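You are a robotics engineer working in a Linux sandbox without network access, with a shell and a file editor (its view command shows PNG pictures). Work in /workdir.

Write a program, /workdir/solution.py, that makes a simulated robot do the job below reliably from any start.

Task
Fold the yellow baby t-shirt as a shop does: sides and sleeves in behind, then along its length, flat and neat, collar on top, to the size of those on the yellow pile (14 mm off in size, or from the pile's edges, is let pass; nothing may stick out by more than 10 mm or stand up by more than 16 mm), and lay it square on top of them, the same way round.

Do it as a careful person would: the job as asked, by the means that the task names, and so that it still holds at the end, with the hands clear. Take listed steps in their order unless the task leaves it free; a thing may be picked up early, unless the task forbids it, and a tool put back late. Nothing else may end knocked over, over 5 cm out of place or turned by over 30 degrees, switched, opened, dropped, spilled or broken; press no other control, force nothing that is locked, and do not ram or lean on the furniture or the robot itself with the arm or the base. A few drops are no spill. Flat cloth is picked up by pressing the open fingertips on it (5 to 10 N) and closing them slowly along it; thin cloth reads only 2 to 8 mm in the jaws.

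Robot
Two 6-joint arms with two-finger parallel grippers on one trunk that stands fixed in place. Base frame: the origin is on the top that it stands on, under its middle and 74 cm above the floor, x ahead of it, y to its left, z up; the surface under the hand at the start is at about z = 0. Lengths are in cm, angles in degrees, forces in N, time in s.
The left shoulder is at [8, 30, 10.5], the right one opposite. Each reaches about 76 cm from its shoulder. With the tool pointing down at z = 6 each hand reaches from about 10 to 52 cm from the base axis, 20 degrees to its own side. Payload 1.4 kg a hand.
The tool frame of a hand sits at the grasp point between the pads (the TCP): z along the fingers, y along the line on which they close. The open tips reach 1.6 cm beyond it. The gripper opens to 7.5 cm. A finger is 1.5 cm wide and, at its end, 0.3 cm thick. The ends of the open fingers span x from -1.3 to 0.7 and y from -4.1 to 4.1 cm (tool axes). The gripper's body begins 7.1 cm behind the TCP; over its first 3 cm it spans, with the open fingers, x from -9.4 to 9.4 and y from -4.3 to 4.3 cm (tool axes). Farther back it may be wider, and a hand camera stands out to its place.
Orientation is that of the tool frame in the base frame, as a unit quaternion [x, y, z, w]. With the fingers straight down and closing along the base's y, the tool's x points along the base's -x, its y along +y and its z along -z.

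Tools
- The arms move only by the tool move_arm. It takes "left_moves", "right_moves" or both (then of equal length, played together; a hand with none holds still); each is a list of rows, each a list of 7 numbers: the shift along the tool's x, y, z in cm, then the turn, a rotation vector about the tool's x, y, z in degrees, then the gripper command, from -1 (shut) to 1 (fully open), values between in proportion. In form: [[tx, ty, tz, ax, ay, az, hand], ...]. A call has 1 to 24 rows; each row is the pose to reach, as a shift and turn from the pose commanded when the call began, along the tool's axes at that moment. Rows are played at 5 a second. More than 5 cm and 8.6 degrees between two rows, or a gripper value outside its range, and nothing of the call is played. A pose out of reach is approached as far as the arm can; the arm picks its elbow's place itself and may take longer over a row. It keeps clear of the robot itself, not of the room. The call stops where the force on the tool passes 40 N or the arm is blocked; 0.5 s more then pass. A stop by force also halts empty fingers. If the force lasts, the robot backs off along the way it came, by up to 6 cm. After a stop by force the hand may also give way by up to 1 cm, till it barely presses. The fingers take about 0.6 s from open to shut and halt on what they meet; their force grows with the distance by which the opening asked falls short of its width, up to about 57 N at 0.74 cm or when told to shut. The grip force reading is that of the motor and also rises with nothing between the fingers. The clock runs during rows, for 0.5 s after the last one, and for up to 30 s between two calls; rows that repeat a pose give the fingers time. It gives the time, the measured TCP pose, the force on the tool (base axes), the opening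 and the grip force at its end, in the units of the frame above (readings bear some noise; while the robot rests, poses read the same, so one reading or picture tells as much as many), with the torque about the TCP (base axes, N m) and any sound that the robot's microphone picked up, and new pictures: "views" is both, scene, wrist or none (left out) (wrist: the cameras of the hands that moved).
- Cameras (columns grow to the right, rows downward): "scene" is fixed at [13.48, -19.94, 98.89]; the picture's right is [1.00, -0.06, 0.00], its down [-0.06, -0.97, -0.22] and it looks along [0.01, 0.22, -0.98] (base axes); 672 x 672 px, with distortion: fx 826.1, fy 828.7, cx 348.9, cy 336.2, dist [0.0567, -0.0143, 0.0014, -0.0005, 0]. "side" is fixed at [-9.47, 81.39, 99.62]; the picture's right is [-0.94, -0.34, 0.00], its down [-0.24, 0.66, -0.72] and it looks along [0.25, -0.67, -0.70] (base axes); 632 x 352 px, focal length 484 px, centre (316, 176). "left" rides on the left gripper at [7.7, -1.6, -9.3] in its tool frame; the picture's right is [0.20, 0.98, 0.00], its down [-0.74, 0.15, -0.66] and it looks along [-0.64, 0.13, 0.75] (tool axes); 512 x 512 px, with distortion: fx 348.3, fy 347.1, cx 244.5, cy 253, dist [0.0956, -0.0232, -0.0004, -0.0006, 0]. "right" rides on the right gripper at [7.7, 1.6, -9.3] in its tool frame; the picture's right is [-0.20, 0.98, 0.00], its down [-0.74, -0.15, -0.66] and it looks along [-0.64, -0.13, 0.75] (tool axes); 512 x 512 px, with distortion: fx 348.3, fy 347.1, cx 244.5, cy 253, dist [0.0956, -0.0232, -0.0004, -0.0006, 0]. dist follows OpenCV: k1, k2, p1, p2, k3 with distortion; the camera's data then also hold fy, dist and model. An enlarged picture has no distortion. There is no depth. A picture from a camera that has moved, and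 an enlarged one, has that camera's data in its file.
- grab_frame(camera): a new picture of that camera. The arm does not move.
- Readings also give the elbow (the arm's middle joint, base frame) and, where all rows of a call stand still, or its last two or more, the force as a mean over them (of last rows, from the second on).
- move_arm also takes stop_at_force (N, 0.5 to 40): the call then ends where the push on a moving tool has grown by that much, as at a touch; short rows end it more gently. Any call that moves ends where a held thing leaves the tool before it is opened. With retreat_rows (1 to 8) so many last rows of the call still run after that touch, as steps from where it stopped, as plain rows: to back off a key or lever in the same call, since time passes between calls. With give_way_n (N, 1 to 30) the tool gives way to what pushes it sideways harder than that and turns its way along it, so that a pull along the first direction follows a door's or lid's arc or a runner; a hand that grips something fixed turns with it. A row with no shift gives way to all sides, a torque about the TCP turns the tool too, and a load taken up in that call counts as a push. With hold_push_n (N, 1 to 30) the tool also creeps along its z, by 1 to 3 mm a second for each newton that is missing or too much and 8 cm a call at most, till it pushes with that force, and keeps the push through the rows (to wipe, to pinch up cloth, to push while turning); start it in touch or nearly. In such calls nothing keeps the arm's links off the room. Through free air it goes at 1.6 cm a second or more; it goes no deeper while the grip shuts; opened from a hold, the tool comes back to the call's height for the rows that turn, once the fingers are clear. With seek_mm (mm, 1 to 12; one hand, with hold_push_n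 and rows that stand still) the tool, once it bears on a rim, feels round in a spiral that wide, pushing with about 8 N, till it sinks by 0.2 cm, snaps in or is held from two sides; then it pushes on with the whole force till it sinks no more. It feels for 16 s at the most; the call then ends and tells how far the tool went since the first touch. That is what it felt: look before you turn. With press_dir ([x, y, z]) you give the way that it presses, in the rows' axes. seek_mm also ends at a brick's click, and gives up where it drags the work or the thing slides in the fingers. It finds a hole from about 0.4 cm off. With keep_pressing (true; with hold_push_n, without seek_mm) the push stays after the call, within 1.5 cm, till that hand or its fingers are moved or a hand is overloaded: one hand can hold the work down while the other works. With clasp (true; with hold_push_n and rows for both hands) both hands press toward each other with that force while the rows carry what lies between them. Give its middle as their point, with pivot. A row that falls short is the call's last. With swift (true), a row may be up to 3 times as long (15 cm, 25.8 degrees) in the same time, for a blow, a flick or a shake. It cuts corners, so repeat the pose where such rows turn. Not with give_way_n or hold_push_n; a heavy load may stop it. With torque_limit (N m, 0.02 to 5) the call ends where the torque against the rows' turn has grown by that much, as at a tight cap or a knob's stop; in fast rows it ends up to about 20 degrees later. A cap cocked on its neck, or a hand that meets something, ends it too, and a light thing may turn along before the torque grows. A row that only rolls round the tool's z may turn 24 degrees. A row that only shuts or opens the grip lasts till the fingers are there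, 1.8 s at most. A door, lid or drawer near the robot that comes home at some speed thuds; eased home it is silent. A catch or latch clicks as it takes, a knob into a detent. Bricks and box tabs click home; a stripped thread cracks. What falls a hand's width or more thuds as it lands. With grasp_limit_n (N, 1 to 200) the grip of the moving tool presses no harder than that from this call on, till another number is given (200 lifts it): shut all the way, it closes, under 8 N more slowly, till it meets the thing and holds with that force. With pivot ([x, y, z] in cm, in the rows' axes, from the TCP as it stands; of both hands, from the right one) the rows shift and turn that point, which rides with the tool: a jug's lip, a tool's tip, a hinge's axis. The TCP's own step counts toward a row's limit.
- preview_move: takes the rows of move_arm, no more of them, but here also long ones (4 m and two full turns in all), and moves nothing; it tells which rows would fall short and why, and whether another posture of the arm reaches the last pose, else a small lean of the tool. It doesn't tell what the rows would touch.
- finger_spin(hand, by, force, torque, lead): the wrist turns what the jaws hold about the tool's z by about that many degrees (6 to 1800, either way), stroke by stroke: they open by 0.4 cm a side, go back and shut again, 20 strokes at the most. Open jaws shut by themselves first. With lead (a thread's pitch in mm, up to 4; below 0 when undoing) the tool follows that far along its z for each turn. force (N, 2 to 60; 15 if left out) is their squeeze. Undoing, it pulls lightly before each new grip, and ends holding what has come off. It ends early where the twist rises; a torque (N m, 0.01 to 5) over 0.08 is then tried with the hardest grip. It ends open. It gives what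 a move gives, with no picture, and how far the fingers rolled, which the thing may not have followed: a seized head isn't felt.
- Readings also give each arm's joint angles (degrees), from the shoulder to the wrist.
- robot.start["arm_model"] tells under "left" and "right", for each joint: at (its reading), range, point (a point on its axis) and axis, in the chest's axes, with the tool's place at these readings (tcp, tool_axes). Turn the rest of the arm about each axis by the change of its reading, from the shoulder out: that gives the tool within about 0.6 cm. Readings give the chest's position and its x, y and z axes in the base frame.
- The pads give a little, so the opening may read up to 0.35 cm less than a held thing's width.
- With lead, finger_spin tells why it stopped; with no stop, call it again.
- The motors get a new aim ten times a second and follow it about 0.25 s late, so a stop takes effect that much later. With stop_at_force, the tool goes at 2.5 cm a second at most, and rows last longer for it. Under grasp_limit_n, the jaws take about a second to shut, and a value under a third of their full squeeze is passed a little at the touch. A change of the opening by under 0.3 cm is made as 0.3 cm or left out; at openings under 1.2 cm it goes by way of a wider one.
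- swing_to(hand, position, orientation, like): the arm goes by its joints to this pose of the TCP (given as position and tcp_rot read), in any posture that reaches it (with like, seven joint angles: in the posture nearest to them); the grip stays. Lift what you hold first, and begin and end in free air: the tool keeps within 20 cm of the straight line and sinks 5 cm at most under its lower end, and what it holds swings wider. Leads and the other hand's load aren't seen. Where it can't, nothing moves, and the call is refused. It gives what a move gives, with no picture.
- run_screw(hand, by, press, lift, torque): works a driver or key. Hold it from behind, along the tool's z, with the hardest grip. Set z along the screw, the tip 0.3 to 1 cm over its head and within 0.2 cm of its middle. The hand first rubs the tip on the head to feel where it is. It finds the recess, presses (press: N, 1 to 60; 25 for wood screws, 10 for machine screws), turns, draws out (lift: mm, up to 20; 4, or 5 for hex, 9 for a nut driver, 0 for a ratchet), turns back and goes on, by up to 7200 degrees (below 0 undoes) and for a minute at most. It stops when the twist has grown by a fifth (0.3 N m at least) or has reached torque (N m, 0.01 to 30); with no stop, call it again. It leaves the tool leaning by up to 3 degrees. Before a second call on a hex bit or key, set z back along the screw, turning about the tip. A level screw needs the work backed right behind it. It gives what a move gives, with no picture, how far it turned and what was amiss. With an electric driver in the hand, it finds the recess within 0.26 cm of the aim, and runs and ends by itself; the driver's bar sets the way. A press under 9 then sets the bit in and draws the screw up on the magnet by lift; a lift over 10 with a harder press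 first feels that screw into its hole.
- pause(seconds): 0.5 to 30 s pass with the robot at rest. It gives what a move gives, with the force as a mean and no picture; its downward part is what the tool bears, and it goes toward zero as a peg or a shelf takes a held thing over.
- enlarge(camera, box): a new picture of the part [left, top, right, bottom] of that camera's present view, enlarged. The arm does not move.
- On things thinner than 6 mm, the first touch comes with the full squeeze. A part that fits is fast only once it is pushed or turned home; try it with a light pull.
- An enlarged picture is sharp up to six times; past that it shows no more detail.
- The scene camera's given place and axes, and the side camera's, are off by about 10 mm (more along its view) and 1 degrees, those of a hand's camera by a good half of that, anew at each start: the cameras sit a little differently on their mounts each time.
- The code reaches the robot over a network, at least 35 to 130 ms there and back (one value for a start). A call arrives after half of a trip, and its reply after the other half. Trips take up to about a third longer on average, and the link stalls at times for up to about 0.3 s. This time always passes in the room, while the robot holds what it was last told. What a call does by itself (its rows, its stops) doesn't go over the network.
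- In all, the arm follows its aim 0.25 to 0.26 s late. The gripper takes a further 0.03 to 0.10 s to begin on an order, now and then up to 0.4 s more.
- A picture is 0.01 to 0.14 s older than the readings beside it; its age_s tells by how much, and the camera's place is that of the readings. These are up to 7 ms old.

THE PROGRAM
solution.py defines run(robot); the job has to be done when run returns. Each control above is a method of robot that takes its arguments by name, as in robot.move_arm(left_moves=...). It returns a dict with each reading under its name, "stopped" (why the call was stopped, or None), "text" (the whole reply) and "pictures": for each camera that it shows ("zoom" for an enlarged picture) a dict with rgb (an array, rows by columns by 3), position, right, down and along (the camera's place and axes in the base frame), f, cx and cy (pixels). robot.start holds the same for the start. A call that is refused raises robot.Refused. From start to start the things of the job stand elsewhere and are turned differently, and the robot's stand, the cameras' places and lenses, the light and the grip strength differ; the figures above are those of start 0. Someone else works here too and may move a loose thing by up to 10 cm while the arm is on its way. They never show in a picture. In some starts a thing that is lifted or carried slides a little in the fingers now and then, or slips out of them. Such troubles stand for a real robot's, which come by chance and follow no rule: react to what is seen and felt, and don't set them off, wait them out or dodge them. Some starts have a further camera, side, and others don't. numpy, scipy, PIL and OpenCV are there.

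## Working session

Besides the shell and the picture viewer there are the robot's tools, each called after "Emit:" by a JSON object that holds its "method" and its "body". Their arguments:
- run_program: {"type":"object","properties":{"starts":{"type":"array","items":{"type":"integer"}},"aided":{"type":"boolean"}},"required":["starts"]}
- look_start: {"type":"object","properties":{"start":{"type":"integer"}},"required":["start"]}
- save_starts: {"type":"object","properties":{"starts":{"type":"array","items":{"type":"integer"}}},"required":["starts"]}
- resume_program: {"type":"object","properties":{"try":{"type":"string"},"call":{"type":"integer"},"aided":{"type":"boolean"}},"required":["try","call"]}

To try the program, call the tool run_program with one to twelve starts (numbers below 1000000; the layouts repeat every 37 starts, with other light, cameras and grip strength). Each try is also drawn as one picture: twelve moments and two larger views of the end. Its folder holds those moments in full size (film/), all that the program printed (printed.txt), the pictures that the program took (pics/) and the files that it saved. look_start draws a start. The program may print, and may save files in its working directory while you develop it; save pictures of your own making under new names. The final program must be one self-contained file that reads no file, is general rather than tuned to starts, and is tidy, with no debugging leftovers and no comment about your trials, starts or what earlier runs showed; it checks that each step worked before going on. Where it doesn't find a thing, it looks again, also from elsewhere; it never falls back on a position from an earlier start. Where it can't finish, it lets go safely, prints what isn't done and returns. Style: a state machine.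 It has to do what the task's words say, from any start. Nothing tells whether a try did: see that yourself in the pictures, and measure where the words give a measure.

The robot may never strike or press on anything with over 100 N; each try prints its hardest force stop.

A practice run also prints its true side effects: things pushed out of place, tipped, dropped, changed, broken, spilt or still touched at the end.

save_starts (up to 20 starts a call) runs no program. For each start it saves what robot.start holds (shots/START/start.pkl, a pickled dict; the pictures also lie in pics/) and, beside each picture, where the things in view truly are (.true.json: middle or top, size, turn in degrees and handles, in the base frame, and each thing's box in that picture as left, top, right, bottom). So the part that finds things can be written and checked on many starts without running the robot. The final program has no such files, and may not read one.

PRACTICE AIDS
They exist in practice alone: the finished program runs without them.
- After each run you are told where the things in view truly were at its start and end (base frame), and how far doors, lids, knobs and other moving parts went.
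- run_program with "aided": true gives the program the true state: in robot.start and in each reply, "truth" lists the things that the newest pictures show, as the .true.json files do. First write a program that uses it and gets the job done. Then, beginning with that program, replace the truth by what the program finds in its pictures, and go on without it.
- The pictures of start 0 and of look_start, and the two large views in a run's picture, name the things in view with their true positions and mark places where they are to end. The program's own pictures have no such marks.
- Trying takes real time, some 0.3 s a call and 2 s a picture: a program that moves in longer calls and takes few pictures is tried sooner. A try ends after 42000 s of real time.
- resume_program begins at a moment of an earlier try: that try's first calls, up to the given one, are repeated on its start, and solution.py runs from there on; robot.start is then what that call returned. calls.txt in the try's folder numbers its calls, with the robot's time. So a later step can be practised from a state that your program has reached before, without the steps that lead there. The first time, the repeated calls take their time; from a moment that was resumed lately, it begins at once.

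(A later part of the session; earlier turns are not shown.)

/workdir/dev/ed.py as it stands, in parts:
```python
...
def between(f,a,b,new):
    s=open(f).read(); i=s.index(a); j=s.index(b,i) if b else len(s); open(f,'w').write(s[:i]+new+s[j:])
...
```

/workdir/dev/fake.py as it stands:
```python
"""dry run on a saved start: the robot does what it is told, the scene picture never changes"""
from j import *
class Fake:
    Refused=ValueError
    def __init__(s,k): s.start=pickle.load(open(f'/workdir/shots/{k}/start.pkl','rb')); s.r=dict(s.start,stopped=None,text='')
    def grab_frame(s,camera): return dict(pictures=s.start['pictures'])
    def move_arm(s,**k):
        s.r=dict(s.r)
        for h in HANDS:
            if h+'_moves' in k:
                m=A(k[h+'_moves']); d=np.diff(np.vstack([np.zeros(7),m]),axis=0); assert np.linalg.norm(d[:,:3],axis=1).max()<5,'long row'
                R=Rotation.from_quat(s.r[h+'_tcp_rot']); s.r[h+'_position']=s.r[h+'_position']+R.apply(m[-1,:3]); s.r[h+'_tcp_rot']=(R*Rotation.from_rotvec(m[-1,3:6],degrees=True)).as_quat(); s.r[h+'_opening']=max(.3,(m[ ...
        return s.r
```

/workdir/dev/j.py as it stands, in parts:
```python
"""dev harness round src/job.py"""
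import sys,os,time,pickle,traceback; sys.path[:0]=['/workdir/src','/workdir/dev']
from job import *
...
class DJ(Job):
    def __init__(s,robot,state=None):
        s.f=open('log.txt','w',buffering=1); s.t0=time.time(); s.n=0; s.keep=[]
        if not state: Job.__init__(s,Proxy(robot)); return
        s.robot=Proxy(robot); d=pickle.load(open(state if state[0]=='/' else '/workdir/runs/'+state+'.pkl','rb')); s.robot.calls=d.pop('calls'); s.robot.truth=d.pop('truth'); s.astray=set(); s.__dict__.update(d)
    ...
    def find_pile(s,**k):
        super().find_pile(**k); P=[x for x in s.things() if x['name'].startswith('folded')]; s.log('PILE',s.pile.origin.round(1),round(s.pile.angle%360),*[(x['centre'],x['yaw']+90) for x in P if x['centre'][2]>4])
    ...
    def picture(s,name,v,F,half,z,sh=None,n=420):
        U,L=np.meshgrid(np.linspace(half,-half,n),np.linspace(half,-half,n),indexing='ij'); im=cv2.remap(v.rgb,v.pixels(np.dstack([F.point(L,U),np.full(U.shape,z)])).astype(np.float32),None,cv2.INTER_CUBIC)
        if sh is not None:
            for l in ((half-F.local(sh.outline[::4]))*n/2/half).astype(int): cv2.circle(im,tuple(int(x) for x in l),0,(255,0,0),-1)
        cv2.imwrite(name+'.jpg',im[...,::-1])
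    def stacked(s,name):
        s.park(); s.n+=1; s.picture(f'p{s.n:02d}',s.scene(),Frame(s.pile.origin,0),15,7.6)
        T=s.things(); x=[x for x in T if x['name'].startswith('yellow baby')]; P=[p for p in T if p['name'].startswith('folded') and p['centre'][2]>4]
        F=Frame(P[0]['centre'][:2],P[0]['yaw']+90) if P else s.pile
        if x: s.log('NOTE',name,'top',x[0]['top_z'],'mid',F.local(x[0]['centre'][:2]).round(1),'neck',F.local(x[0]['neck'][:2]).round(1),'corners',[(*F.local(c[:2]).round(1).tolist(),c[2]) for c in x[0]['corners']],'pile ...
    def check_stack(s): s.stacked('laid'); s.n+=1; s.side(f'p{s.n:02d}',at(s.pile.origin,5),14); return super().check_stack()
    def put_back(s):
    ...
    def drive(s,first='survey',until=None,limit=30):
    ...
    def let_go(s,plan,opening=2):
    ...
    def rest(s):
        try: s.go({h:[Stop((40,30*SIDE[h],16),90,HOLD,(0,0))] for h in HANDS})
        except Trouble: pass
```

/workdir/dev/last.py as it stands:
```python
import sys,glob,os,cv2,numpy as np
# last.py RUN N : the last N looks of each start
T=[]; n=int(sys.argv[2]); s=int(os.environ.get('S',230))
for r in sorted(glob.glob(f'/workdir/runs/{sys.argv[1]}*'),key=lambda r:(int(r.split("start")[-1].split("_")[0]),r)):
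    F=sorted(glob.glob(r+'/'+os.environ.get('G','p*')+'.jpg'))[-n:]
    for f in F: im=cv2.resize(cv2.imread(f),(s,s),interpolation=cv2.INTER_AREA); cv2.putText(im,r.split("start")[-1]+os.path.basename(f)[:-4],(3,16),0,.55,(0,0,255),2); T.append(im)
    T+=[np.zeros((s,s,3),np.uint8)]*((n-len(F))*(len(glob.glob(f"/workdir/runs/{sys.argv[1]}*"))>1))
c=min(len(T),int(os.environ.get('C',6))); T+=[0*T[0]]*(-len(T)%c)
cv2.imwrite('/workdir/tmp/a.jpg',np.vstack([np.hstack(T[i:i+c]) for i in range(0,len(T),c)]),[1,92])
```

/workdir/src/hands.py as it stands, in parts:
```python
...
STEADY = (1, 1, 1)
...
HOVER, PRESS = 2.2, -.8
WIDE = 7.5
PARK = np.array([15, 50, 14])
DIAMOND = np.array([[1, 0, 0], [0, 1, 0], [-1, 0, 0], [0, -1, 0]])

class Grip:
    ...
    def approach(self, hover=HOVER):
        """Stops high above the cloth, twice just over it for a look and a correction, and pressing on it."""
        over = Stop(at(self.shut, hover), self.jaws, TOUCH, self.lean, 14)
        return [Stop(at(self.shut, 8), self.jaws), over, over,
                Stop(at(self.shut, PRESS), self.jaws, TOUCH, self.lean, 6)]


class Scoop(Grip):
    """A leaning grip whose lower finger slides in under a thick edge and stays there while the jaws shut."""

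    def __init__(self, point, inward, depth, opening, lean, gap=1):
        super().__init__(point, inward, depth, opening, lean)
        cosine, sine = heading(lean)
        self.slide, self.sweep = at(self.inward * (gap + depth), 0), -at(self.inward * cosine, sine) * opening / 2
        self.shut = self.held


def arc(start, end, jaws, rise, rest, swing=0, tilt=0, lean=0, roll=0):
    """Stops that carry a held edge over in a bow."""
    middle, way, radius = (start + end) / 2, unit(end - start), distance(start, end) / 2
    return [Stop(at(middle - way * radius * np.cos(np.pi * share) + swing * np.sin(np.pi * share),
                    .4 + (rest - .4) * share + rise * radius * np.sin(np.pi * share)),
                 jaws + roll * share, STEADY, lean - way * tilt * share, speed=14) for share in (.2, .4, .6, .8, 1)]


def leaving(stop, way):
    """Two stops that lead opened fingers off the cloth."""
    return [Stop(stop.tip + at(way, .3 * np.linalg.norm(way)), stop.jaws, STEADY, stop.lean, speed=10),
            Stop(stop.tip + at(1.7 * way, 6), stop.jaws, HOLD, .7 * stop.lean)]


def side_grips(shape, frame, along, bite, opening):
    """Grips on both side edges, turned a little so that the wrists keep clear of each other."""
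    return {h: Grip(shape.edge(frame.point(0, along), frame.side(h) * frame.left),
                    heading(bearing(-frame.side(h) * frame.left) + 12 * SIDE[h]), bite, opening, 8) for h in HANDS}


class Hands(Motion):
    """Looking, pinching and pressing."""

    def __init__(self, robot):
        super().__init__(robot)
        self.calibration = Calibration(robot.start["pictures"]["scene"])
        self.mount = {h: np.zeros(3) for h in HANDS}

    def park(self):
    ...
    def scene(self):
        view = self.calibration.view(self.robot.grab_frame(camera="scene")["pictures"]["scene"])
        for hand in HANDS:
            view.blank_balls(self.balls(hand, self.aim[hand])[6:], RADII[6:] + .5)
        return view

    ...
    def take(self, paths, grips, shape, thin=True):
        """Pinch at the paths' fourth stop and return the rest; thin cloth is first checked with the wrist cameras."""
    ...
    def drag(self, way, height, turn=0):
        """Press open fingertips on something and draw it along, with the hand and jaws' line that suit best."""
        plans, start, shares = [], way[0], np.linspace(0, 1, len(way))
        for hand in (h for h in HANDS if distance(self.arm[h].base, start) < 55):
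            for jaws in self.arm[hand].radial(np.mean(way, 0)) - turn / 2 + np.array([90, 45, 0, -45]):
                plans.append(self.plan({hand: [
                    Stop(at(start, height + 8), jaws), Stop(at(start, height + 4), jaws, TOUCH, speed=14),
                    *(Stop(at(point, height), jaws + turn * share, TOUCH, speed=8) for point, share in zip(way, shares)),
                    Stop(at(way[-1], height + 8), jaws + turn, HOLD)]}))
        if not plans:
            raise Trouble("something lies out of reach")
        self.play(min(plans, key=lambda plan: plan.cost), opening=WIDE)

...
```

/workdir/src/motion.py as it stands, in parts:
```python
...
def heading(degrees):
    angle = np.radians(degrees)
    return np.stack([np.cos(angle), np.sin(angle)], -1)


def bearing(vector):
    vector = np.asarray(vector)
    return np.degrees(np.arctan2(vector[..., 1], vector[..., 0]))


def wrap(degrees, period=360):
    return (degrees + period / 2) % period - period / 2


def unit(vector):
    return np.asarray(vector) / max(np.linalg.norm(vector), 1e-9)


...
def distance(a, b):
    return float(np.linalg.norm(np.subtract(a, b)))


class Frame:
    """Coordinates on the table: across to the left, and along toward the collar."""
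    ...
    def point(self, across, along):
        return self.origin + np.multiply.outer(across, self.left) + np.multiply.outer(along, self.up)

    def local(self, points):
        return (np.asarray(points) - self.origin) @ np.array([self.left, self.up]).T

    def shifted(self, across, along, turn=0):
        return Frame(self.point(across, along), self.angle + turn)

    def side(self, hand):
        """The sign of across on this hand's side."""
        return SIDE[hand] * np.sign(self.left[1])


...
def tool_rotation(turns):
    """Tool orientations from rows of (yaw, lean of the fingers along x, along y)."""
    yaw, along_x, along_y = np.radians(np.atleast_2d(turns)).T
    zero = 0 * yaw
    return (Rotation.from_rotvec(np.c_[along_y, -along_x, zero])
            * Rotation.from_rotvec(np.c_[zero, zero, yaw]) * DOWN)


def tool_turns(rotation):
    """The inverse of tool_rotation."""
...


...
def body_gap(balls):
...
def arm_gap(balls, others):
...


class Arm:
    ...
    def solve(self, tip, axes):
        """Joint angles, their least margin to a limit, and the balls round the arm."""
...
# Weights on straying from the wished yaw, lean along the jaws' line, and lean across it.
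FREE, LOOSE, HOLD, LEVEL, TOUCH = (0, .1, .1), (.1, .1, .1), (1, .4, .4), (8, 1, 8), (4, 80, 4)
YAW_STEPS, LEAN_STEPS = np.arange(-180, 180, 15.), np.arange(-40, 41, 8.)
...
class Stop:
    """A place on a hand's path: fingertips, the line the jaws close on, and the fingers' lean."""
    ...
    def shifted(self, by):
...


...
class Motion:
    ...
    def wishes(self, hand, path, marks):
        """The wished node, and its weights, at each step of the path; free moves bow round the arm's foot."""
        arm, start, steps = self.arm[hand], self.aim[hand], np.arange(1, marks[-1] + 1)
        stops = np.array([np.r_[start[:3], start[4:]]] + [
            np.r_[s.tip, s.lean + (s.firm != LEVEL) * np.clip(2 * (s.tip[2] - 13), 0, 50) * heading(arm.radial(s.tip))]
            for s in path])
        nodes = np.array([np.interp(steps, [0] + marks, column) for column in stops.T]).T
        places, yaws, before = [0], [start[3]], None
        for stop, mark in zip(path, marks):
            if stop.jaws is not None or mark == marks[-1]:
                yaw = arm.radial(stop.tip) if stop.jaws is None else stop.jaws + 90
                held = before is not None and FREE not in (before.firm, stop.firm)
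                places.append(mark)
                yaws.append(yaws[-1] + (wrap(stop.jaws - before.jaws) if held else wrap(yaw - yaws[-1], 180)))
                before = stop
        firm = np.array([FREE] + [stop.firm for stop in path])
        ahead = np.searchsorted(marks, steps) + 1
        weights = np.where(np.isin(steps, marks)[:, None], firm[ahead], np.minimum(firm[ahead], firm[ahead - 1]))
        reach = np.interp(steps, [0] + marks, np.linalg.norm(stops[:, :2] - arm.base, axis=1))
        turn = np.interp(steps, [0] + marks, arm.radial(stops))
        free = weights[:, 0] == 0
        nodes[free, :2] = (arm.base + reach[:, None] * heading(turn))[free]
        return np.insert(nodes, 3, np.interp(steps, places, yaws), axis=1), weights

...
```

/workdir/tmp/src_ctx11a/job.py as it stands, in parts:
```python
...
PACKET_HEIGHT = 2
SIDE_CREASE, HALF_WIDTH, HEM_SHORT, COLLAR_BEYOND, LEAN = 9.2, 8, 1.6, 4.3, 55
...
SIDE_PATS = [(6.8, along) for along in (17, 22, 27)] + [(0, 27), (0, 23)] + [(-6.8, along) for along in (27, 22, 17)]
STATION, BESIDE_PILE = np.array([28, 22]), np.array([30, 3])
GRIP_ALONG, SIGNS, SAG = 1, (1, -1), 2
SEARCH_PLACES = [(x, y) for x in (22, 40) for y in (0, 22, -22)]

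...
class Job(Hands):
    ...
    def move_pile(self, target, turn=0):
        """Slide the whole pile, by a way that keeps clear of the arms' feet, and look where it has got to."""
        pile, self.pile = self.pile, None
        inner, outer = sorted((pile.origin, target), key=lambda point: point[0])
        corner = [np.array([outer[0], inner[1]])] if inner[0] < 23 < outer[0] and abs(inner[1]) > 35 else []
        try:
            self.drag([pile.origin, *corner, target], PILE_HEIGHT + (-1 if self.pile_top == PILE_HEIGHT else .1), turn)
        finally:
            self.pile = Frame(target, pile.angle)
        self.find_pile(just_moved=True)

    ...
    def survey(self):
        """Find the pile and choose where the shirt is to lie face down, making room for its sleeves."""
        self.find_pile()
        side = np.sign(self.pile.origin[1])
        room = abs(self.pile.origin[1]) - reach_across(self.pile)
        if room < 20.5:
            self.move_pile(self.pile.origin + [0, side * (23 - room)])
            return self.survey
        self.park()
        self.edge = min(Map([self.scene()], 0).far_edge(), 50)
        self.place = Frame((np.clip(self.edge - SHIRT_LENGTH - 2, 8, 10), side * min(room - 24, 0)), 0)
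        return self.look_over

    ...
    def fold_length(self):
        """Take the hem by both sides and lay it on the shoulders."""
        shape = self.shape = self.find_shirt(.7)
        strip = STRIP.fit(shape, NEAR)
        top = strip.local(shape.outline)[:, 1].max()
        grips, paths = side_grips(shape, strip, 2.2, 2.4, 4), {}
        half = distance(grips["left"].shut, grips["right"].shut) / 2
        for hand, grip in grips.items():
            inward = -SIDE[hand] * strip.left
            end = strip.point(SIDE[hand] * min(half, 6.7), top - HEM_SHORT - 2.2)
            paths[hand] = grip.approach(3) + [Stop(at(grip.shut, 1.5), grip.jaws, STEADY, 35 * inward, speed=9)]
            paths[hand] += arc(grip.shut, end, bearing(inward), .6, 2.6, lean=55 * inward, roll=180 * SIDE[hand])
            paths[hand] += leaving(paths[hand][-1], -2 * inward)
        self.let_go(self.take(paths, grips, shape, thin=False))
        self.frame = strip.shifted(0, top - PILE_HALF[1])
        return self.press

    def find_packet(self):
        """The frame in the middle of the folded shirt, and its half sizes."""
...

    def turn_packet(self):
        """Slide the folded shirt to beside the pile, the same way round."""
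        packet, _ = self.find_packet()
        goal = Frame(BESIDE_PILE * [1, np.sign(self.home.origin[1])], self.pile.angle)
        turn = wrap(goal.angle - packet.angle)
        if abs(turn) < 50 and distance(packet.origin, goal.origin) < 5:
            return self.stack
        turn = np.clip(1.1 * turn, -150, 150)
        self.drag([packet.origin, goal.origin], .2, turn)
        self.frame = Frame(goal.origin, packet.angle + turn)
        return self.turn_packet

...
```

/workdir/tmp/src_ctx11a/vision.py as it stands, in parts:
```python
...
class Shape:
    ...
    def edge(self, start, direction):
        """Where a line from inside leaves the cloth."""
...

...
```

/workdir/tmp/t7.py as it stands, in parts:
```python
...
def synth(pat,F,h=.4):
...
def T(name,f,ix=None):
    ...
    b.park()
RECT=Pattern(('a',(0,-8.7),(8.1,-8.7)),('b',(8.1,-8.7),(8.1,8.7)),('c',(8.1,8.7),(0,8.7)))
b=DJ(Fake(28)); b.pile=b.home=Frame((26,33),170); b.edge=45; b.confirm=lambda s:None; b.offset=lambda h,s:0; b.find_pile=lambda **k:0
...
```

View /workdir/tmp/a.jpg

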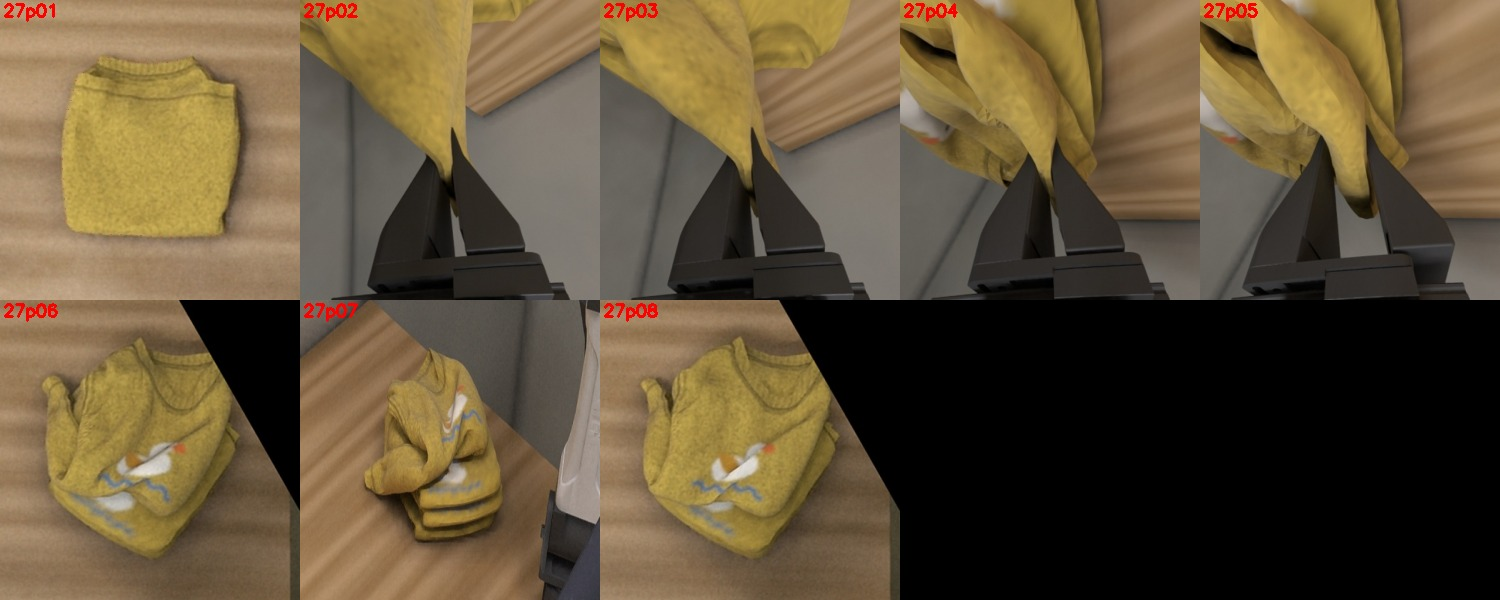

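```bash
cd /workdir
cd tmp/dry && cat > ../t10.py <<'E'
from t7 import *
def margin(F,along,z,roll,L,across=5.2):
    """F: frame with collar direction as it will lie (roll 0 = flat there); roll: degrees the packet is raised about the crease"""
    out=[]; B=[]
    for h in HANDS:
        sg=F.side(h); inward=-sg*F.left
        base=SIDE[h]*0 if F.up[0]>0 else -180*SIDE[h]
        jaws=bearing(inward)+(-roll*SIDE[h] if F.up[0]>0 else roll*SIDE[h])
        best=None
        yaw=wrap(bearing(inward)+90,180)+base+(-roll*SIDE[h] if F.up[0]>0 else roll*SIDE[h])
        _,m,balls=b.arm[h].solve(at(F.point(sg*across,along),z),tool_rotation([yaw,*(L*inward)]).as_matrix())
        under=(balls[0,2:12,2]-RADII[2:12]).min()
        out.append(min(m[0]-3,10*body_gap(balls)[0],10*under+5)); B.append(balls)
    return min(*out,10*arm_gap(B[0],B[1][0])[0])
def lay(F):
    r=[]
    for a in (90,60,30,0):
        ok=[L for L in range(20,91,5) if margin(F,-8.5+13*np.cos(np.radians(a)),8+13*np.sin(np.radians(a)),a,L)>0]
        r.append(ok)
    return r
if __name__=='__main__':
  for base in (0,180):
    print('collar',base,'cols: angle -30 -15 0 15 30 ; entry = max lean at end / hang range')
    for x in (22,28,34):
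      for y in (0,8,16):
        print(x,y,*[ (f'{max(r[3])}/{min(r[0])}-{max(r[0])}' if all(r) else '   -    ') for r in (lay(Frame((x,y),base+a)) for a in (-30,-15,0,15,30))],sep='\t')
E
python3 ../t10.py
```

```text
collar 0 cols: angle -30 -15 0 15 30 ; entry = max lean at end / hang range
22	0	   -    	80/25-90	85/30-90	80/25-90	   -    
22	8	   -    	   -    	85/30-65	85/25-60	65/25-85
22	16	   -    	   -    	   -    	   -    	50/30-40
28	0	   -    	85/25-85	85/25-90	85/25-85	   -    
28	8	   -    	   -    	85/25-75	85/25-90	80/35-80
28	16	   -    	   -    	   -    	80/35-45	85/35-55
34	0	   -    	85/35-80	90/25-90	85/35-80	   -    
34	8	   -    	   -    	85/25-80	85/30-90	   -    
34	16	   -    	   -    	   -    	85/35-65	85/50-85
collar 180 cols: angle -30 -15 0 15 30 ; entry = max lean at end / hang range
22	0	   -    	   -    	55/25-90	   -    	   -    
22	8	   -    	   -    	   -    	   -    	   -    
22	16	   -    	   -    	   -    	   -    	   -    
28	0	   -    	   -    	   -    	   -    	   -    
28	8	   -    	   -    	   -    	   -    	   -    
28	16	   -    	   -    	   -    	   -    	   -    
34	0	   -    	   -    	85/40-90	   -    	   -    
34	8	   -    	   -    	   -    	   -    	   -    
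34	16	   -    	   -    	   -    	   -    	   -    
```

```bash
cd /workdir/tmp/dry && cat > ../t11.py <<'E'
from t10 import *
def minraise(F,L):
    for a in range(0,91,5):
        if margin(F,4.5,8,a,L)>0: return a
    return '-'
print('collar 180: least raise at the end for lean 50/65/80; hang lean range; angle -30..30')
for x in (22,28,34):
  for y in (0,8,14):
    row=[]
    for a in (-30,-15,0,15,30):
        F=Frame((x,y),180+a); ok=[L for L in range(20,91,5) if margin(F,-8.5,21,90,L)>0]
        row.append('/'.join(str(minraise(F,L)) for L in (50,65,80))+(f' {min(ok)}-{max(ok)}' if ok else ' -'))
    print(x,y,*[f'{r:17}' for r in row])
print('pick: lean range at grip / in hang')
for base in (0,180):
 for x in (18,26,34,40):
  for y in (0,8,14):
    row=[]
    for a in (-30,-15,0,15,30):
        F=Frame((x,y),base+a); ok=[L for L in range(25,51,5) if margin(F,4,1.8,0,L,7)>-8]; ok2=[L for L in range(20,91,5) if margin(F,-8.5,16,90,L)>0]
        row.append((f'{min(ok)}-{max(ok)}' if ok else '-')+'/'+(f'{min(ok2)}-{max(ok2)}' if ok2 else '-'))
    print(base,x,y,*[f'{r:13}' for r in row])
E
python3 ../t11.py
```

```text
collar 180: least raise at the end for lean 50/65/80; hang lean range; angle -30..30
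22 0 60/80/- -         30/50/- 35-85     0/40/- 25-90      30/50/- 35-85     60/80/- -        
22 8 90/-/- -          65/90/- -         30/45/80 30-80    15/-/- 35-90      40/-/- 60-85     
22 14 -/-/- -           -/-/- -           70/-/- -          65/-/- 40-60      -/-/- 60-75      
28 0 70/90/- -         45/50/- 50-85     15/10/60 30-90    45/50/- 50-85     70/90/- -        
28 8 -/-/- -           70/90/- -         40/50/75 40-80    25/45/- 50-90     55/80/- -        
28 14 -/-/- -           -/-/- -           70/-/- -          35/55/- 55-75     45/70/- 80-85    
34 0 80/-/- -          55/60/75 -        25/20/5 40-90     55/60/75 -        80/-/- -         
34 8 -/-/- -           75/-/- -          45/55/75 55-80    35/30/70 65-90    60/70/- -        
34 14 -/-/- -           -/-/- -           70/90/- -         40/50/65 70-85    50/55/- -        
pick: lean range at grip / in hang
0 18 0 25-45/25-70   25-50/25-80   25-50/30-80   25-50/25-80   25-45/25-70  
0 18 8 25-50/-       25-50/25-50   25-50/30-40   25-50/25-50   25-45/25-85  
0 18 14 25-50/-       25-50/-       25-50/30-30   25-30/30-35   25-35/25-60  
0 26 0 25-50/25-55   25-50/25-80   25-50/25-85   25-50/25-80   25-50/25-55  
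0 26 8 25-50/-       25-50/25-45   25-50/25-80   25-50/25-80   25-50/25-80  
0 26 14 25-50/-       25-50/-       25-50/25-35   25-50/25-45   25-50/25-40  
0 34 0 25-50/-       25-50/25-80   25-50/25-90   25-50/25-80   25-50/-      
0 34 8 25-50/-       25-50/25-45   25-50/25-80   25-50/25-85   30-50/25-70  
0 34 14 25-45/-       25-50/-       25-50/25-50   25-50/25-85   -/30-80      
0 40 0 -/-           25-50/25-75   25-50/25-90   25-50/25-75   -/-          
0 40 8 -/-           25-50/25-30   25-50/25-85   30-50/25-90   -/-          
0 40 14 25-25/-       25-50/-       25-50/25-55   50-50/30-85   -/50-75      
180 18 0 -/25-75       -/25-85       25-40/25-90   -/25-85       -/25-75      
180 18 8 -/25-40       -/25-70       -/25-80       25-25/25-85   -/30-85      
180 18 14 -/-           -/25-30       -/25-50       -/25-60       -/40-65      
180 26 0 -/-           -/25-85       -/25-90       -/25-85       -/-          
180 26 8 -/-           -/25-55       -/25-85       -/30-90       -/55-80      
180 26 14 50-50/-       -/-           -/25-60       -/40-80       -/60-85      
180 34 0 -/-           -/50-80       -/30-90       -/50-80       -/-          
180 34 8 -/-           -/-           -/35-85       -/50-90       -/-          
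180 34 14 -/-           -/-           -/40-50       -/60-85       -/-          
180 40 0 -/-           -/-           -/40-90       -/-           -/-          
180 40 8 -/-           -/-           -/50-80       -/75-85       -/-          
180 40 14 -/-           -/-           -/-           -/80-85       -/-          
```

```bash
cd /workdir/tmp/dry && cat > ../t12.py <<'E'
from t7 import *
def pose(F,h,phi,delta,sigma):
    """F: face-down packet frame; returns rotation matrix of the hand"""
    up,Z=at(F.up,0),np.array([0,0,1.]); i=at(-F.side(h)*F.left,0); c,s=heading(phi); u=c*up+s*Z; n=-c*Z+s*up
    e=np.cos(np.radians(sigma))*i-np.sin(np.radians(sigma))*u; d=np.cos(np.radians(delta))*e+np.sin(np.radians(delta))*n
    x=np.cross(n,e); x*=np.sign(x@u)      # camera toward the collar end
    return np.c_[x,np.cross(d,x),d]
def mg(F,h,phi,delta,sigma,tip,flipx):
    R=pose(F,h,phi,delta,sigma)*([-1,-1,1] if flipx else 1)
    _,m,B=b.arm[h].solve(tip,R[None]); under=(B[0,2:12,2]-RADII[2:12]).min()
    return min(m[0],8*body_gap(B)[0]+3,10*under+12)
def best(F,phi,deltas,sigma,along,z,across=5.2):
    return min(max(mg(F,h,phi,d,sigma,at(F.point(F.side(h)*across,along),z),True) for d in deltas) for h in HANDS)
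def pick(F,s): return [best(F,0,[55],s,4,1.8,7),best(F,30,range(20,56,10),s,2,8),best(F,60,range(-30,46,15),s,-2,13),best(F,90,range(-30,46,15),s,-6,20)]
def lay(P,s,end=175):
    F=P.shifted(0,0,180); return [best(F,90,range(-30,46,15),s,8,22),best(F,120,range(-30,31,15),s,2,19),best(F,150,range(-30,16,15),s,-3,14),best(F,end,range(-35,-4,10),s,-4.5,8)]
if __name__=='__main__':
  import sys
  for name,f,base in (('pick0',pick,0),('lay180',lay,180),('pick180',pick,180),('lay0',lay,0)):
    print(name,'cols angle -15 0 15 30; entries sigma 0/15/25')
    for x in (18,25,32):
      print(x,end=' ')
      for y in (0,9,18):
        print(f'| y{y}',*['/'.join(f'{max(-9,min(f(Frame((x,y),base+a),s))):.0f}' for s in (0,15,25)).ljust(9) for a in (-15,0,15,30)],end=' ')
      print()
E
python3 ../t12.py
```

```text
pick0 cols angle -15 0 15 30; entries sigma 0/15/25
18 | y0 11/21/32  13/26/35  11/21/32  7/20/21   | y9 -9/-9/-9  -9/-9/-6  -9/-3/3   -9/6/7    | y18 -9/-9/-9  -9/-9/-9  -9/-9/-9  -9/-9/-9  
25 | y0 15/28/23  15/29/38  15/28/23  13/17/8   | y9 2/12/16   1/9/14    9/13/16   7/14/-0   | y18 -9/-9/-9  -9/-9/-9  -9/-9/-9  -9/-9/-9  
32 | y0 18/20/9   17/33/27  18/19/9   17/-2/-9  | y9 13/15/7   13/24/21  13/19/3   13/-9/-9  | y18 -9/-9/2   2/14/11   7/-9/-9   -9/-9/-9  
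lay180 cols angle -15 0 15 30; entries sigma 0/15/25
18 | y0 -9/12/9   9/11/14   -9/12/9   -9/-9/-9  | y9 -9/-9/-9  -9/-9/-9  -9/-4/-6  -4/-9/-9  | y18 -9/-9/-9  -9/-9/-9  -9/-9/-9  -9/-9/-9  
25 | y0 -9/-5/9   3/14/14   -9/-5/9   -9/-9/-9  | y9 -9/-9/-9  -9/-9/-2  -3/-1/10  -9/12/12  | y18 -9/-9/-9  -9/-9/-9  -9/-9/-9  -9/-9/-9  
32 | y0 -9/6/7    -0/11/19  -9/6/7    -9/-9/-9  | y9 -9/-9/-9  -9/-9/0   -9/13/12  -9/7/16   | y18 -9/-9/-9  -9/-9/-9  -9/-9/-9  -9/-2/2   
pick180 cols angle -15 0 15 30; entries sigma 0/15/25
18 | y0 -9/7/2    11/14/17  -9/7/2    -9/-9/-9  | y9 -9/-9/-9  -9/-9/-9  -9/-9/-9  -9/-9/-9  | y18 -9/-9/-9  -9/-9/-9  -9/-9/-9  -9/-9/-9  
25 | y0 -9/-9/2   -7/16/18  -9/-9/2   -9/-9/-9  | y9 -9/-9/-9  -9/-9/0   -9/0/10   -9/-9/-9  | y18 -9/-9/-9  -9/-9/-9  -9/-9/-9  -9/-9/-9  
32 | y0 -9/-9/-9  -9/1/14   -9/-9/-9  -9/-9/-9  | y9 -9/-9/-9  -9/-9/-6  -9/-9/3   -9/-9/-9  | y18 -9/-9/-9  -9/-9/-9  -9/-9/-9  -9/-9/-9  
lay0 cols angle -15 0 15 30; entries sigma 0/15/25
18 | y0 10/23/23  17/30/35  10/23/23  11/16/3   | y9 -9/-9/-9  -9/-9/-3  -9/-2/5   -4/10/5   | y18 -9/-9/-9  -9/-9/-9  -9/-9/-9  -9/-9/-9  
25 | y0 18/24/9   18/35/31  18/24/9   11/0/-9   | y9 -9/-6/-2  -9/3/6    4/14/17   8/4/-9    | y18 -9/-9/-9  -9/-9/-9  -9/-9/-9  -9/-9/-9  
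32 | y0 20/9/-9   19/35/19  20/9/-9   7/-9/-9   | y9 -1/-3/-9  16/18/4   15/17/-9  16/-9/-9  | y18 -9/-9/-9  -9/-9/-9  -4/-0/-9  -5/-9/-9  
```

```bash
cd /workdir
cat > tmp/e3.py <<'E'
import sys; sys.path.insert(0,'/workdir/dev'); from ed import *
between(H,'def side_grips','class Hands','''def side_scoops(shape, frame, along, depth, opening, skew=0):
    """Scoops on both side edges, their fingers turned by skew away from the collar."""
    sides = {h: frame.side(h) * frame.left for h in HANDS}
    return {h: Scoop(shape.edge(frame.point(0, along), side), heading(skew) @ [-side, -frame.up], depth, opening)
            for h, side in sides.items()}


def tipped(frame, across, along, height, raised, slope, speed):
    """A stop for a hand holding a side of face-down cloth whose collar end is raised about the frame's across line.

    The fingers point into the cloth at a slope out of its plane, so the cloth bends at the jaws but is not twisted.
    """
    lengthwise, face = (heading(raised - turn) @ [at(frame.up, 0), [0, 0, 1]] for turn in (0, 90))
    inward = heading(FLIP_SKEW) @ [at(-np.sign(across) * frame.left, 0), -lengthwise]
    fingers, width = heading(slope) @ [inward, face], np.cross(face, inward)
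    yaw, *lean = tool_turns(Rotation.from_matrix(np.c_[width, np.cross(fingers, width), fingers]))
    return Stop(at(frame.point(across, along), height), yaw - 90, EXACT, lean, speed)


''')
sub(H,"def __init__(self, point, inward, depth, opening, lean, gap=1):\n        super().__init__(point, inward, depth, opening, lean)\n        cosine, sine = heading(lean)\n        self.slide, self.sweep = at(self.inward * (gap + depth), 0)","def __init__(self, point, inward, depth, opening):\n        super().__init__(point, inward, depth, opening, SCOOP_LEAN)\n        cosine, sine = heading(SCOOP_LEAN)\n        self.slide, self.sweep = at(self.inward * (1 + depth), 0)")
sub(H,"WIDE = 7.5\n","WIDE = 7.5\nSCOOP_LEAN, FLIP_SKEW = 35, 17\n")
sub(M,"FREE, LOOSE, HOLD, LEVEL, TOUCH = (0, .1, .1), (.1, .1, .1), (1, .4, .4), (8, 1, 8), (4, 80, 4)","FREE, LOOSE, HOLD, EXACT, TOUCH = (0, .1, .1), (.1, .1, .1), (1, .4, .4), (3, 6, 6), (4, 80, 4)")
sub(M,"s.firm != LEVEL","s.firm != EXACT")
between(J,'        grips, paths = side_grips(shape, strip, 2.2','        self.let_go(self.take(paths, grips, shape, thin=False))','''        grips, paths = side_scoops(shape, strip, 2, 1.8, 4), {}
        half = distance(grips["left"].shut, grips["right"].shut) / 2
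        for hand, grip in grips.items():
            end = strip.point(SIDE[hand] * min(half, 6.4), top - HEM_SHORT - 2)
            paths[hand] = grip.approach(2.5) + [Stop(at(grip.shut, 1), grip.jaws, STEADY, grip.lean, speed=9)]
            paths[hand] += arc(grip.shut, end, grip.jaws, .6, 2.6, lean=LEAN * grip.inward, roll=180 * SIDE[hand])
            paths[hand] += leaving(paths[hand][-1], -2.2 * grip.inward)
''')
between(J,'    def turn_packet','    def check_stack','''    def stations(self):
        """Where the folded shirt and the pile are to lie, in line and crease to crease, for turning it over."""
        side = np.sign(self.home.origin[1])
        if self.toward_robot:
            return Frame((37, -9 * side), 0), Frame((18, 0), 180)
        return Frame((17.5, 0), 180), Frame((37.5, 0), 0)

    def turn_packet(self):
        """Slide the folded shirt to its station."""
        packet, goal = self.find_packet()[0], self.stations()[0]
        turn = wrap(goal.angle - packet.angle)
        if abs(turn) < 8 and distance(packet.origin, goal.origin) < 2:
            return self.fetch_pile
        if abs(turn) > 100:
            turn, goal = turn / 2, Frame((28, 0), 0)
        self.drag([packet.origin, goal.origin], .2, 1.05 * turn)
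        self.frame = Frame(goal.origin, packet.angle + turn)
        return self.turn_packet

    def fetch_pile(self):
        """Slide the pile to its station."""
        self.find_pile()
        goal = self.stations()[1]
        turn = wrap(goal.angle - self.pile.angle, 180)
        if distance(self.pile.origin, goal.origin) < 2 and abs(turn) < 7:
            return self.stack
        self.move_pile(goal.origin, turn)
        return self.fetch_pile

    def stack(self):
        """Lift the folded shirt by its shoulders and hem together, and turn it over onto the pile."""
        packet, half = self.find_packet()
        goal = self.pile.shifted(0, 0, wrap(packet.angle - self.pile.angle) - wrap(packet.angle - self.pile.angle, 180))
        grips, paths = side_scoops(self.shape, packet, half[1] - GRIP_BELOW, 3, 6, FLIP_SKEW), {}
        slopes = [90 - SCOOP_LEAN, 15 if self.toward_robot else -10, -END_SLOPE]
        for hand, grip in grips.items():
            across, along = packet.local(grip.shut)
            drop, top = along + half[1], PILE_HEIGHT + REST
            lift = [(packet, drop * heading(raised) + [-half[1], 1], raised, 12) for raised in (0, 30, 60)]
            carry = [(packet, (-half[1] + 1, top + drop), 90, 12), (goal, (half[1] - .5, top + drop), 90, 10)]
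            lay = [(goal, drop * heading(raised) + [half[1], top - SINK * np.sin(np.radians(raised))], min(raised + AHEAD, 180), 7)
                   for raised in (100, 120, 140, 160, 180)]
            paths[hand] = grip.approach(2.5) + [
                tipped(frame, across, *place, raised, np.interp(raised, [0, 90, 180], slopes), speed)
                for frame, place, raised, speed in lift + carry + lay]
            paths[hand] += leaving(paths[hand][-1], -3.5 * unit(paths[hand][-1].lean))
        self.let_go(self.take(paths, grips, self.shape, thin=False), 2.2)
        self.pile_top = PILE_HEIGHT + PACKET_HEIGHT
        return self.check_stack

''')
between(J,'STATION, BESIDE','SEARCH_PL','GRIP_BELOW, END_SLOPE, REST, SINK, AHEAD = 4.2, 28, 1.6, 1.2, 10\n')
between(J,'''        inner, outer = sorted''','''        finally''','''        corner = [np.array([23.5, np.clip(pile.origin[1], -36, 36)]), np.array([18, 10 * np.sign(pile.origin[1])])]
        way = [pile.origin, *(corner if target[0] < 23 and abs(pile.origin[1]) > 15 > abs(target[1]) else []), target]
        way[-1] = target + 1.5 * unit(target - way[-2])
        try:
            self.drag(way, PILE_HEIGHT - 1, PILE_TURN * turn)
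''')
sub(J,'SEARCH_PLACES = [','PILE_TURN = 1.5\nSEARCH_PLACES = [')
sub(J,"        self.find_pile()\n        side = np.sign","        self.find_pile()\n        self.toward_robot = self.home.up[0] < 0\n        side = np.sign")
E
python3 tmp/e3.py; cat > dev/k.py <<'E'
"""flip study"""
from j import *
class K(DJ):
    def snap(s,hands,half=14):
        c=np.mean([s.tip(h) for h in hands],0); h=next(iter(hands))
        s.n+=1; cv2.imwrite(f'p{s.n:02d}.jpg',s.robot.grab_frame(camera=h)['pictures'][h]['rgb'][...,::-1])
        s.n+=1; s.picture(f'p{s.n:02d}',s.scene(),Frame((s.pile.origin+c[:2])/2,0),17,8)
E
cd tmp/dry && cat > ../t9.py <<'E'
from t7 import *
import job,hands
for skew in (10,17,24):
  job.FLIP_SKEW=hands.FLIP_SKEW=skew
  for tw in (True,False):
    b.toward_robot=tw; P,Q=b.stations()
    for dy,da in ((0,0),(2,-7),(2,7)):
        b.frame=P=P.shifted(dy,0,da); b.pile=Q.shifted(dy,0,da); b.find_shirt=lambda *a:synth(RECT,P); b.pile_top=6; T(f'stack{skew,tw,dy,da}',b.stack,(2,-3) if dy==0 else None)
E
python3 ../t9.py
```

```text
stack(10, True, 0, 0) ['cost=19 clash=-1.2'] [[[-10, 2, -34], [-155, 11, -53]], [[10, 2, 34], [155, 11, 53]]]
stack(10, True, 2, -7) ['cost=16 clash=-1.3'] 
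stack(10, True, 2, 7) ['cost=18 clash=-1.1'] 
stack(10, False, 0, 0) ['cost=13 clash=-0.8'] [[[-170, 6, -34], [-10, -3, -61]], [[170, 6, 34], [10, -3, 61]]]
stack(10, False, 2, -7) ['cost=17 clash=-0.8'] 
stack(10, False, 2, 7) ['cost=31 clash=-0.7'] 
stack(17, True, 0, 0) ['cost=19 clash=-1.3'] [[[-17, -2, -33], [-163, 10, -51]], [[17, -2, 33], [163, 10, 51]]]
stack(17, True, 2, -7) ['cost=23 clash=-1.0'] 
stack(17, True, 2, 7) ['cost=20 clash=-1.5'] 
stack(17, False, 0, 0) ['cost=18 clash=-1.2'] [[[-163, 10, -33], [-17, -2, -59]], [[163, 10, 33], [17, -2, 59]]]
stack(17, False, 2, -7) ['cost=24 clash=-1.2'] 
stack(17, False, 2, 7) ['cost=34 clash=-0.7'] 
stack(24, True, 0, 0) ['cost=23 clash=-0.9'] [[[-24, -6, -32], [-156, 25, -49]], [[24, -6, 32], [156, 25, 49]]]
stack(24, True, 2, -7) ['cost=23 clash=-1.3'] 
stack(24, True, 2, 7) ['cost=27 clash=-0.8'] 
stack(24, False, 0, 0) ['cost=38 clash=-1.0'] [[[-156, 14, -32], [-24, -1, -57]], [[156, 14, 32], [24, -1, 57]]]
stack(24, False, 2, -7) ['cost=43 clash=-1.0'] 
stack(24, False, 2, 7) ['cost=50 clash=-0.6'] 
```

```bash
cd /workdir && cat > tmp/e4.py <<'E'
import sys; sys.path.insert(0,'/workdir/dev'); from ed import *
between(J,'''        corner = [np.array([23.5''','''        way[-1] =''','''        (x, y), way = pile.origin, [pile.origin, target]
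        if abs(y) > 15 > abs(target[1]):
            way[1:1] = np.array([(max(x, 24), np.clip(y, -38, 38)), (24, 26 * np.sign(y)), (18, 11 * np.sign(y))]
                                if target[0] < 23 else [(target[0] + 1, np.clip(y, -23, 23))])
''')
sub(H,"plans, start, shares = [], way[0], np.linspace(0, 1, len(way))","lengths = np.r_[0, np.cumsum(np.linalg.norm(np.diff(way, axis=0), axis=1))]\n        plans, start, shares = [], way[0], lengths / max(lengths[-1], 1e-6)")
E
python3 tmp/e4.py; cat > solution.py <<'E'
import sys; sys.path.insert(0,'/workdir/dev')
from k import *
import job
def run(robot):
    b=K(robot,'091_start27/flip_packet_78'); b.n=0; b.watch=dict(stack=(6,8,10,12,-3)); b.toward_robot=False
    try:
        b.drive('turn_packet',until='put_back',limit=14); b.stacked('end')
    except Exception: b.log(traceback.format_exc()); print('CRASH')
    b.rest()
E
```

```text
(no output)
```

Emit:
{"method": "resume_program", "body": {"try": "091_start27", "call": 78, "aided": true}}

```text
start 27: the program ran to its end; ended at 340 s after 57 calls; force stops 0; side effects: tee pile was pushed out of place; picture: runs/093_start27/film.png
truly, at the start (base frame, cm): yellow baby t-shirt middle [17.8, 2.9, 1.7], its own corners (two of the hem, then the upper outer ends) [[21.2, 5.6, 0.2], [17.1, 5.1, 0.2], [19.8, -7.1, 0.2], [11.0, 6.1, 1.2]], the middle of its top edge [20.7, 11.2, 0.3], 35% lying open; folded baby t-shirt middle [31.0, -23.9, 5.0], turned -124.0 degrees; folded baby t-shirt middle [30.6, -24.7, 3.0], turned -123.0 degrees; folded baby t-shirt middle [31.4, -24.3, 1.0], turned -125.0 degrees
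truly, at the end (base frame, cm): yellow baby t-shirt middle [37.1, -1.4, 7.2], its own corners (two of the hem, then the upper outer ends) [[43.2, 3.5, 6.8], [44.2, -7.2, 7.1], [39.2, 1.8, 6.5], [41.3, -2.9, 7.1]], the middle of its top edge [45.5, -3.3, 6.5], 28% lying open; folded baby t-shirt middle [38.0, 0.4, 5.0], turned -94.0 degrees; folded baby t-shirt middle [38.0, -0.6, 3.0], turned -92.0 degrees; camomile sample pack middle [24.5, 54.5, 1.2], turned -88.0 degrees; folded baby t-shirt middle [38.6, -0.3, 1.0], turned -95.0 degrees
```

```bash
cd /workdir && cut -c1-230 runs/093_start27/log.txt | grep -v "plan cost" | grep -v "\[ *1[45]\.[0-9]* *-\?[45][09]\."; S=300 C=5 python3 dev/last.py 093 15
```

```text
STATE turn_packet call 78
SHIRT 1 282 top=3.1 z=1.0 open=0.31
NOTE K [17.7 18.1] -4
  #82 t=210 w=45 |l [28.3  0.3  7.7] d=[ 0.3  0.3 -0.5] [-96.   0.   0.] o=7.49 f=-2.9
STATE turn_packet call 82
SHIRT 2 286 top=3.2 z=1.0 open=0.31
NOTE K [17.7 18.4] -88
  #86 t=225 w=90 |l [17.6  0.2  7.9] d=[ 0.1  0.2 -0.3] [-109.    0.    0.] o=7.49 f=-1.2
STATE turn_packet call 86
SHIRT 3 286 top=3.1 z=1.0 open=0.31
NOTE K [17.8 18.3] -175
  #90 t=238 w=112 |l [17.5 -0.   8.1] d=[ 0.  -0.  -0.1] [-72.   0.   0.] o=7.49 f=-1.9
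STATE turn_packet call 90
SHIRT 4 287 top=3.1 z=1.0 open=0.31
NOTE K [17.9 18.2] -178
STATE fetch_pile call 92
PILE [ 30.7 -32.9] 329 ([30.9, -32.8, 5.0], -33.0)
  #95 t=252 w=135 |r [37.5  1.5 12.7] d=[ 0.1  0.  -0.3] [-45.   8.   8.] o=7.49 f=1.1
PILE [38.7 -2. ] 353
STATE fetch_pile call 97
PILE [38.6 -2. ] 353
  #100 t=265 w=150 |r [36.7  1.3 12.6] d=[-0.1  0.1 -0.4] [ 3.  8. 16.] o=7.49 f=2.0
PILE [37.8 -0.1] 357
STATE fetch_pile call 102
PILE [37.8 -0.1] 357
STATE stack call 103
SHIRT 5 285 top=3.1 z=1.0 open=0.31
NOTE K [17.8 18.3] -180
  #106 t=282 w=166 |l [13.6  5.9  4.3] d=[-0.   0.1  0.1] [-163.   10.  -34.] o=5.99 f=1.7 |r [13.5 -8.1  4.2] d=[-0.1 -0.   0. ] [163.  10.  33.] o=5.99 f=-1.2
  #108 t=284 w=171 |l [13.6  5.8  1.4] d=[-0.1  0.   0.5] [-163.   10.  -34.] o=5.99 f=8.7 |r [13.5 -8.1  2.2] d=[-0.  -0.   1.3] [163.  10.  33.] o=5.99 f=22.7
  #109 t=285 w=177 |l [14.7  2.4  1.6] d=[-0.1  0.4 -0.2] [-163.   10.  -34.] o=5.99 f=0.8 |r [14.7 -4.6  2.4] d=[-0.1 -0.3 -0.2] [163.  10.  33.] o=5.99 f=2.0
  #110 t=286 w=186 |l [13.9  3.1  1.1] d=[-0.2 -1.2  1. ] [-163.   10.  -34.] o=0.42 f=1.4 |r [14.  -5.3  1.9] d=[-0.   1.4  1. ] [163.  10.  33.] o=0.64 f=1.3
PINCH calls 2 ('l', 0.42) ('r', 0.64)
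  #111 t=291 w=226 |l [28.7  4.8 21.7] d=[-0.6 -0.7  0.8] [-85.  10. -73.] o=0.4 f=-2.7 |r [28.2 -4.6 21.7] d=[-0.6  0.8  0.8] [80. 17. 71.] o=0.64 f=-0.4
  #114 t=293 w=253 |l [35.4  4.3 18.7] d=[-0.  -0.9  0.6] [-52.   1. -66.] o=0.39 f=-0.6 |r [34.7 -4.8 18.5] d=[-0.3  0.9  0.5] [47.  7. 65.] o=0.62 f=-3.3
  #117 t=296 w=287 |l [41.2  3.9 12.5] d=[-0.2 -1.   0.8] [-26.   0. -59.] o=0.38 f=0.5 |r [40.5 -4.9 12.3] d=[-0.3  1.1  0.5] [20. -2. 61.] o=0.62 f=-1.0
  #120 t=298 w=315 |l [42.1  3.8  8.6] d=[ 0.  -1.1  1. ] [-20.   3. -58.] o=0.38 f=0.8 |r [41.2 -4.8  8.6] d=[-0.4  1.2  1. ] [14.  1. 60.] o=0.62 f=0.8
  #123 t=304 w=366 |l [42.1  4.6  7.8] d=[-0.  -0.3  0.2] [-20.   3. -58.] o=2.18 f=-0.3 |r [41.4 -5.7  7.9] d=[-0.2  0.4  0.3] [14.  1. 60.] o=2.24 f=0.4
  #124 t=306 w=376 |l [44.2 10.5 13.2] d=[ 0.1 -0.  -0.4] [-20.  10. -41.] o=2.18 f=-0.7 |r [ 42.9 -11.7  13.5] d=[-0.1  0.1 -0.1] [14.  6. 43.] o=2.24 f=-3.1
STATE check_stack call 124
NOTE laid top 10.9 mid [-0.3 -0.9] neck [-1.   7.6] corners [(-7.6, -6.7, 7.1), (-8.1, 6.7, 7.0), (7.0, 6.2, 7.6), (7.3, -7.5, 6.9)] pile [37.78127583 -0.08619208] -2.638695961165155
STATE smooth call 128
  #132 t=333 w=508 |r [43.2 -2.9 10.7] d=[0.1 0.1 0.2] [-3.  8.  8.] o=7.5 f=1.8
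STATE put_back call 132
NOTE end top 9.9 mid [-1.3 -0.6] neck [-2.9  7.9] corners [(-9.0, -6.8, 5.8), (-9.5, 7.3, 6.2), (7.5, 6.6, 7.6), (6.4, -7.5, 7.0)] pile [37.78127583 -0.08619208] -2.638695961165155
  #135 t=340 w=514 |l [40. 30. 16.] d=[-0.  0.  0.] [ 0. 14.  0.] o=2.18 f=0.4 |r [ 40.  -29.8  16.2] d=[0.  0.2 0.2] [ 0. 14.  0.] o=7.5 f=0.0
```

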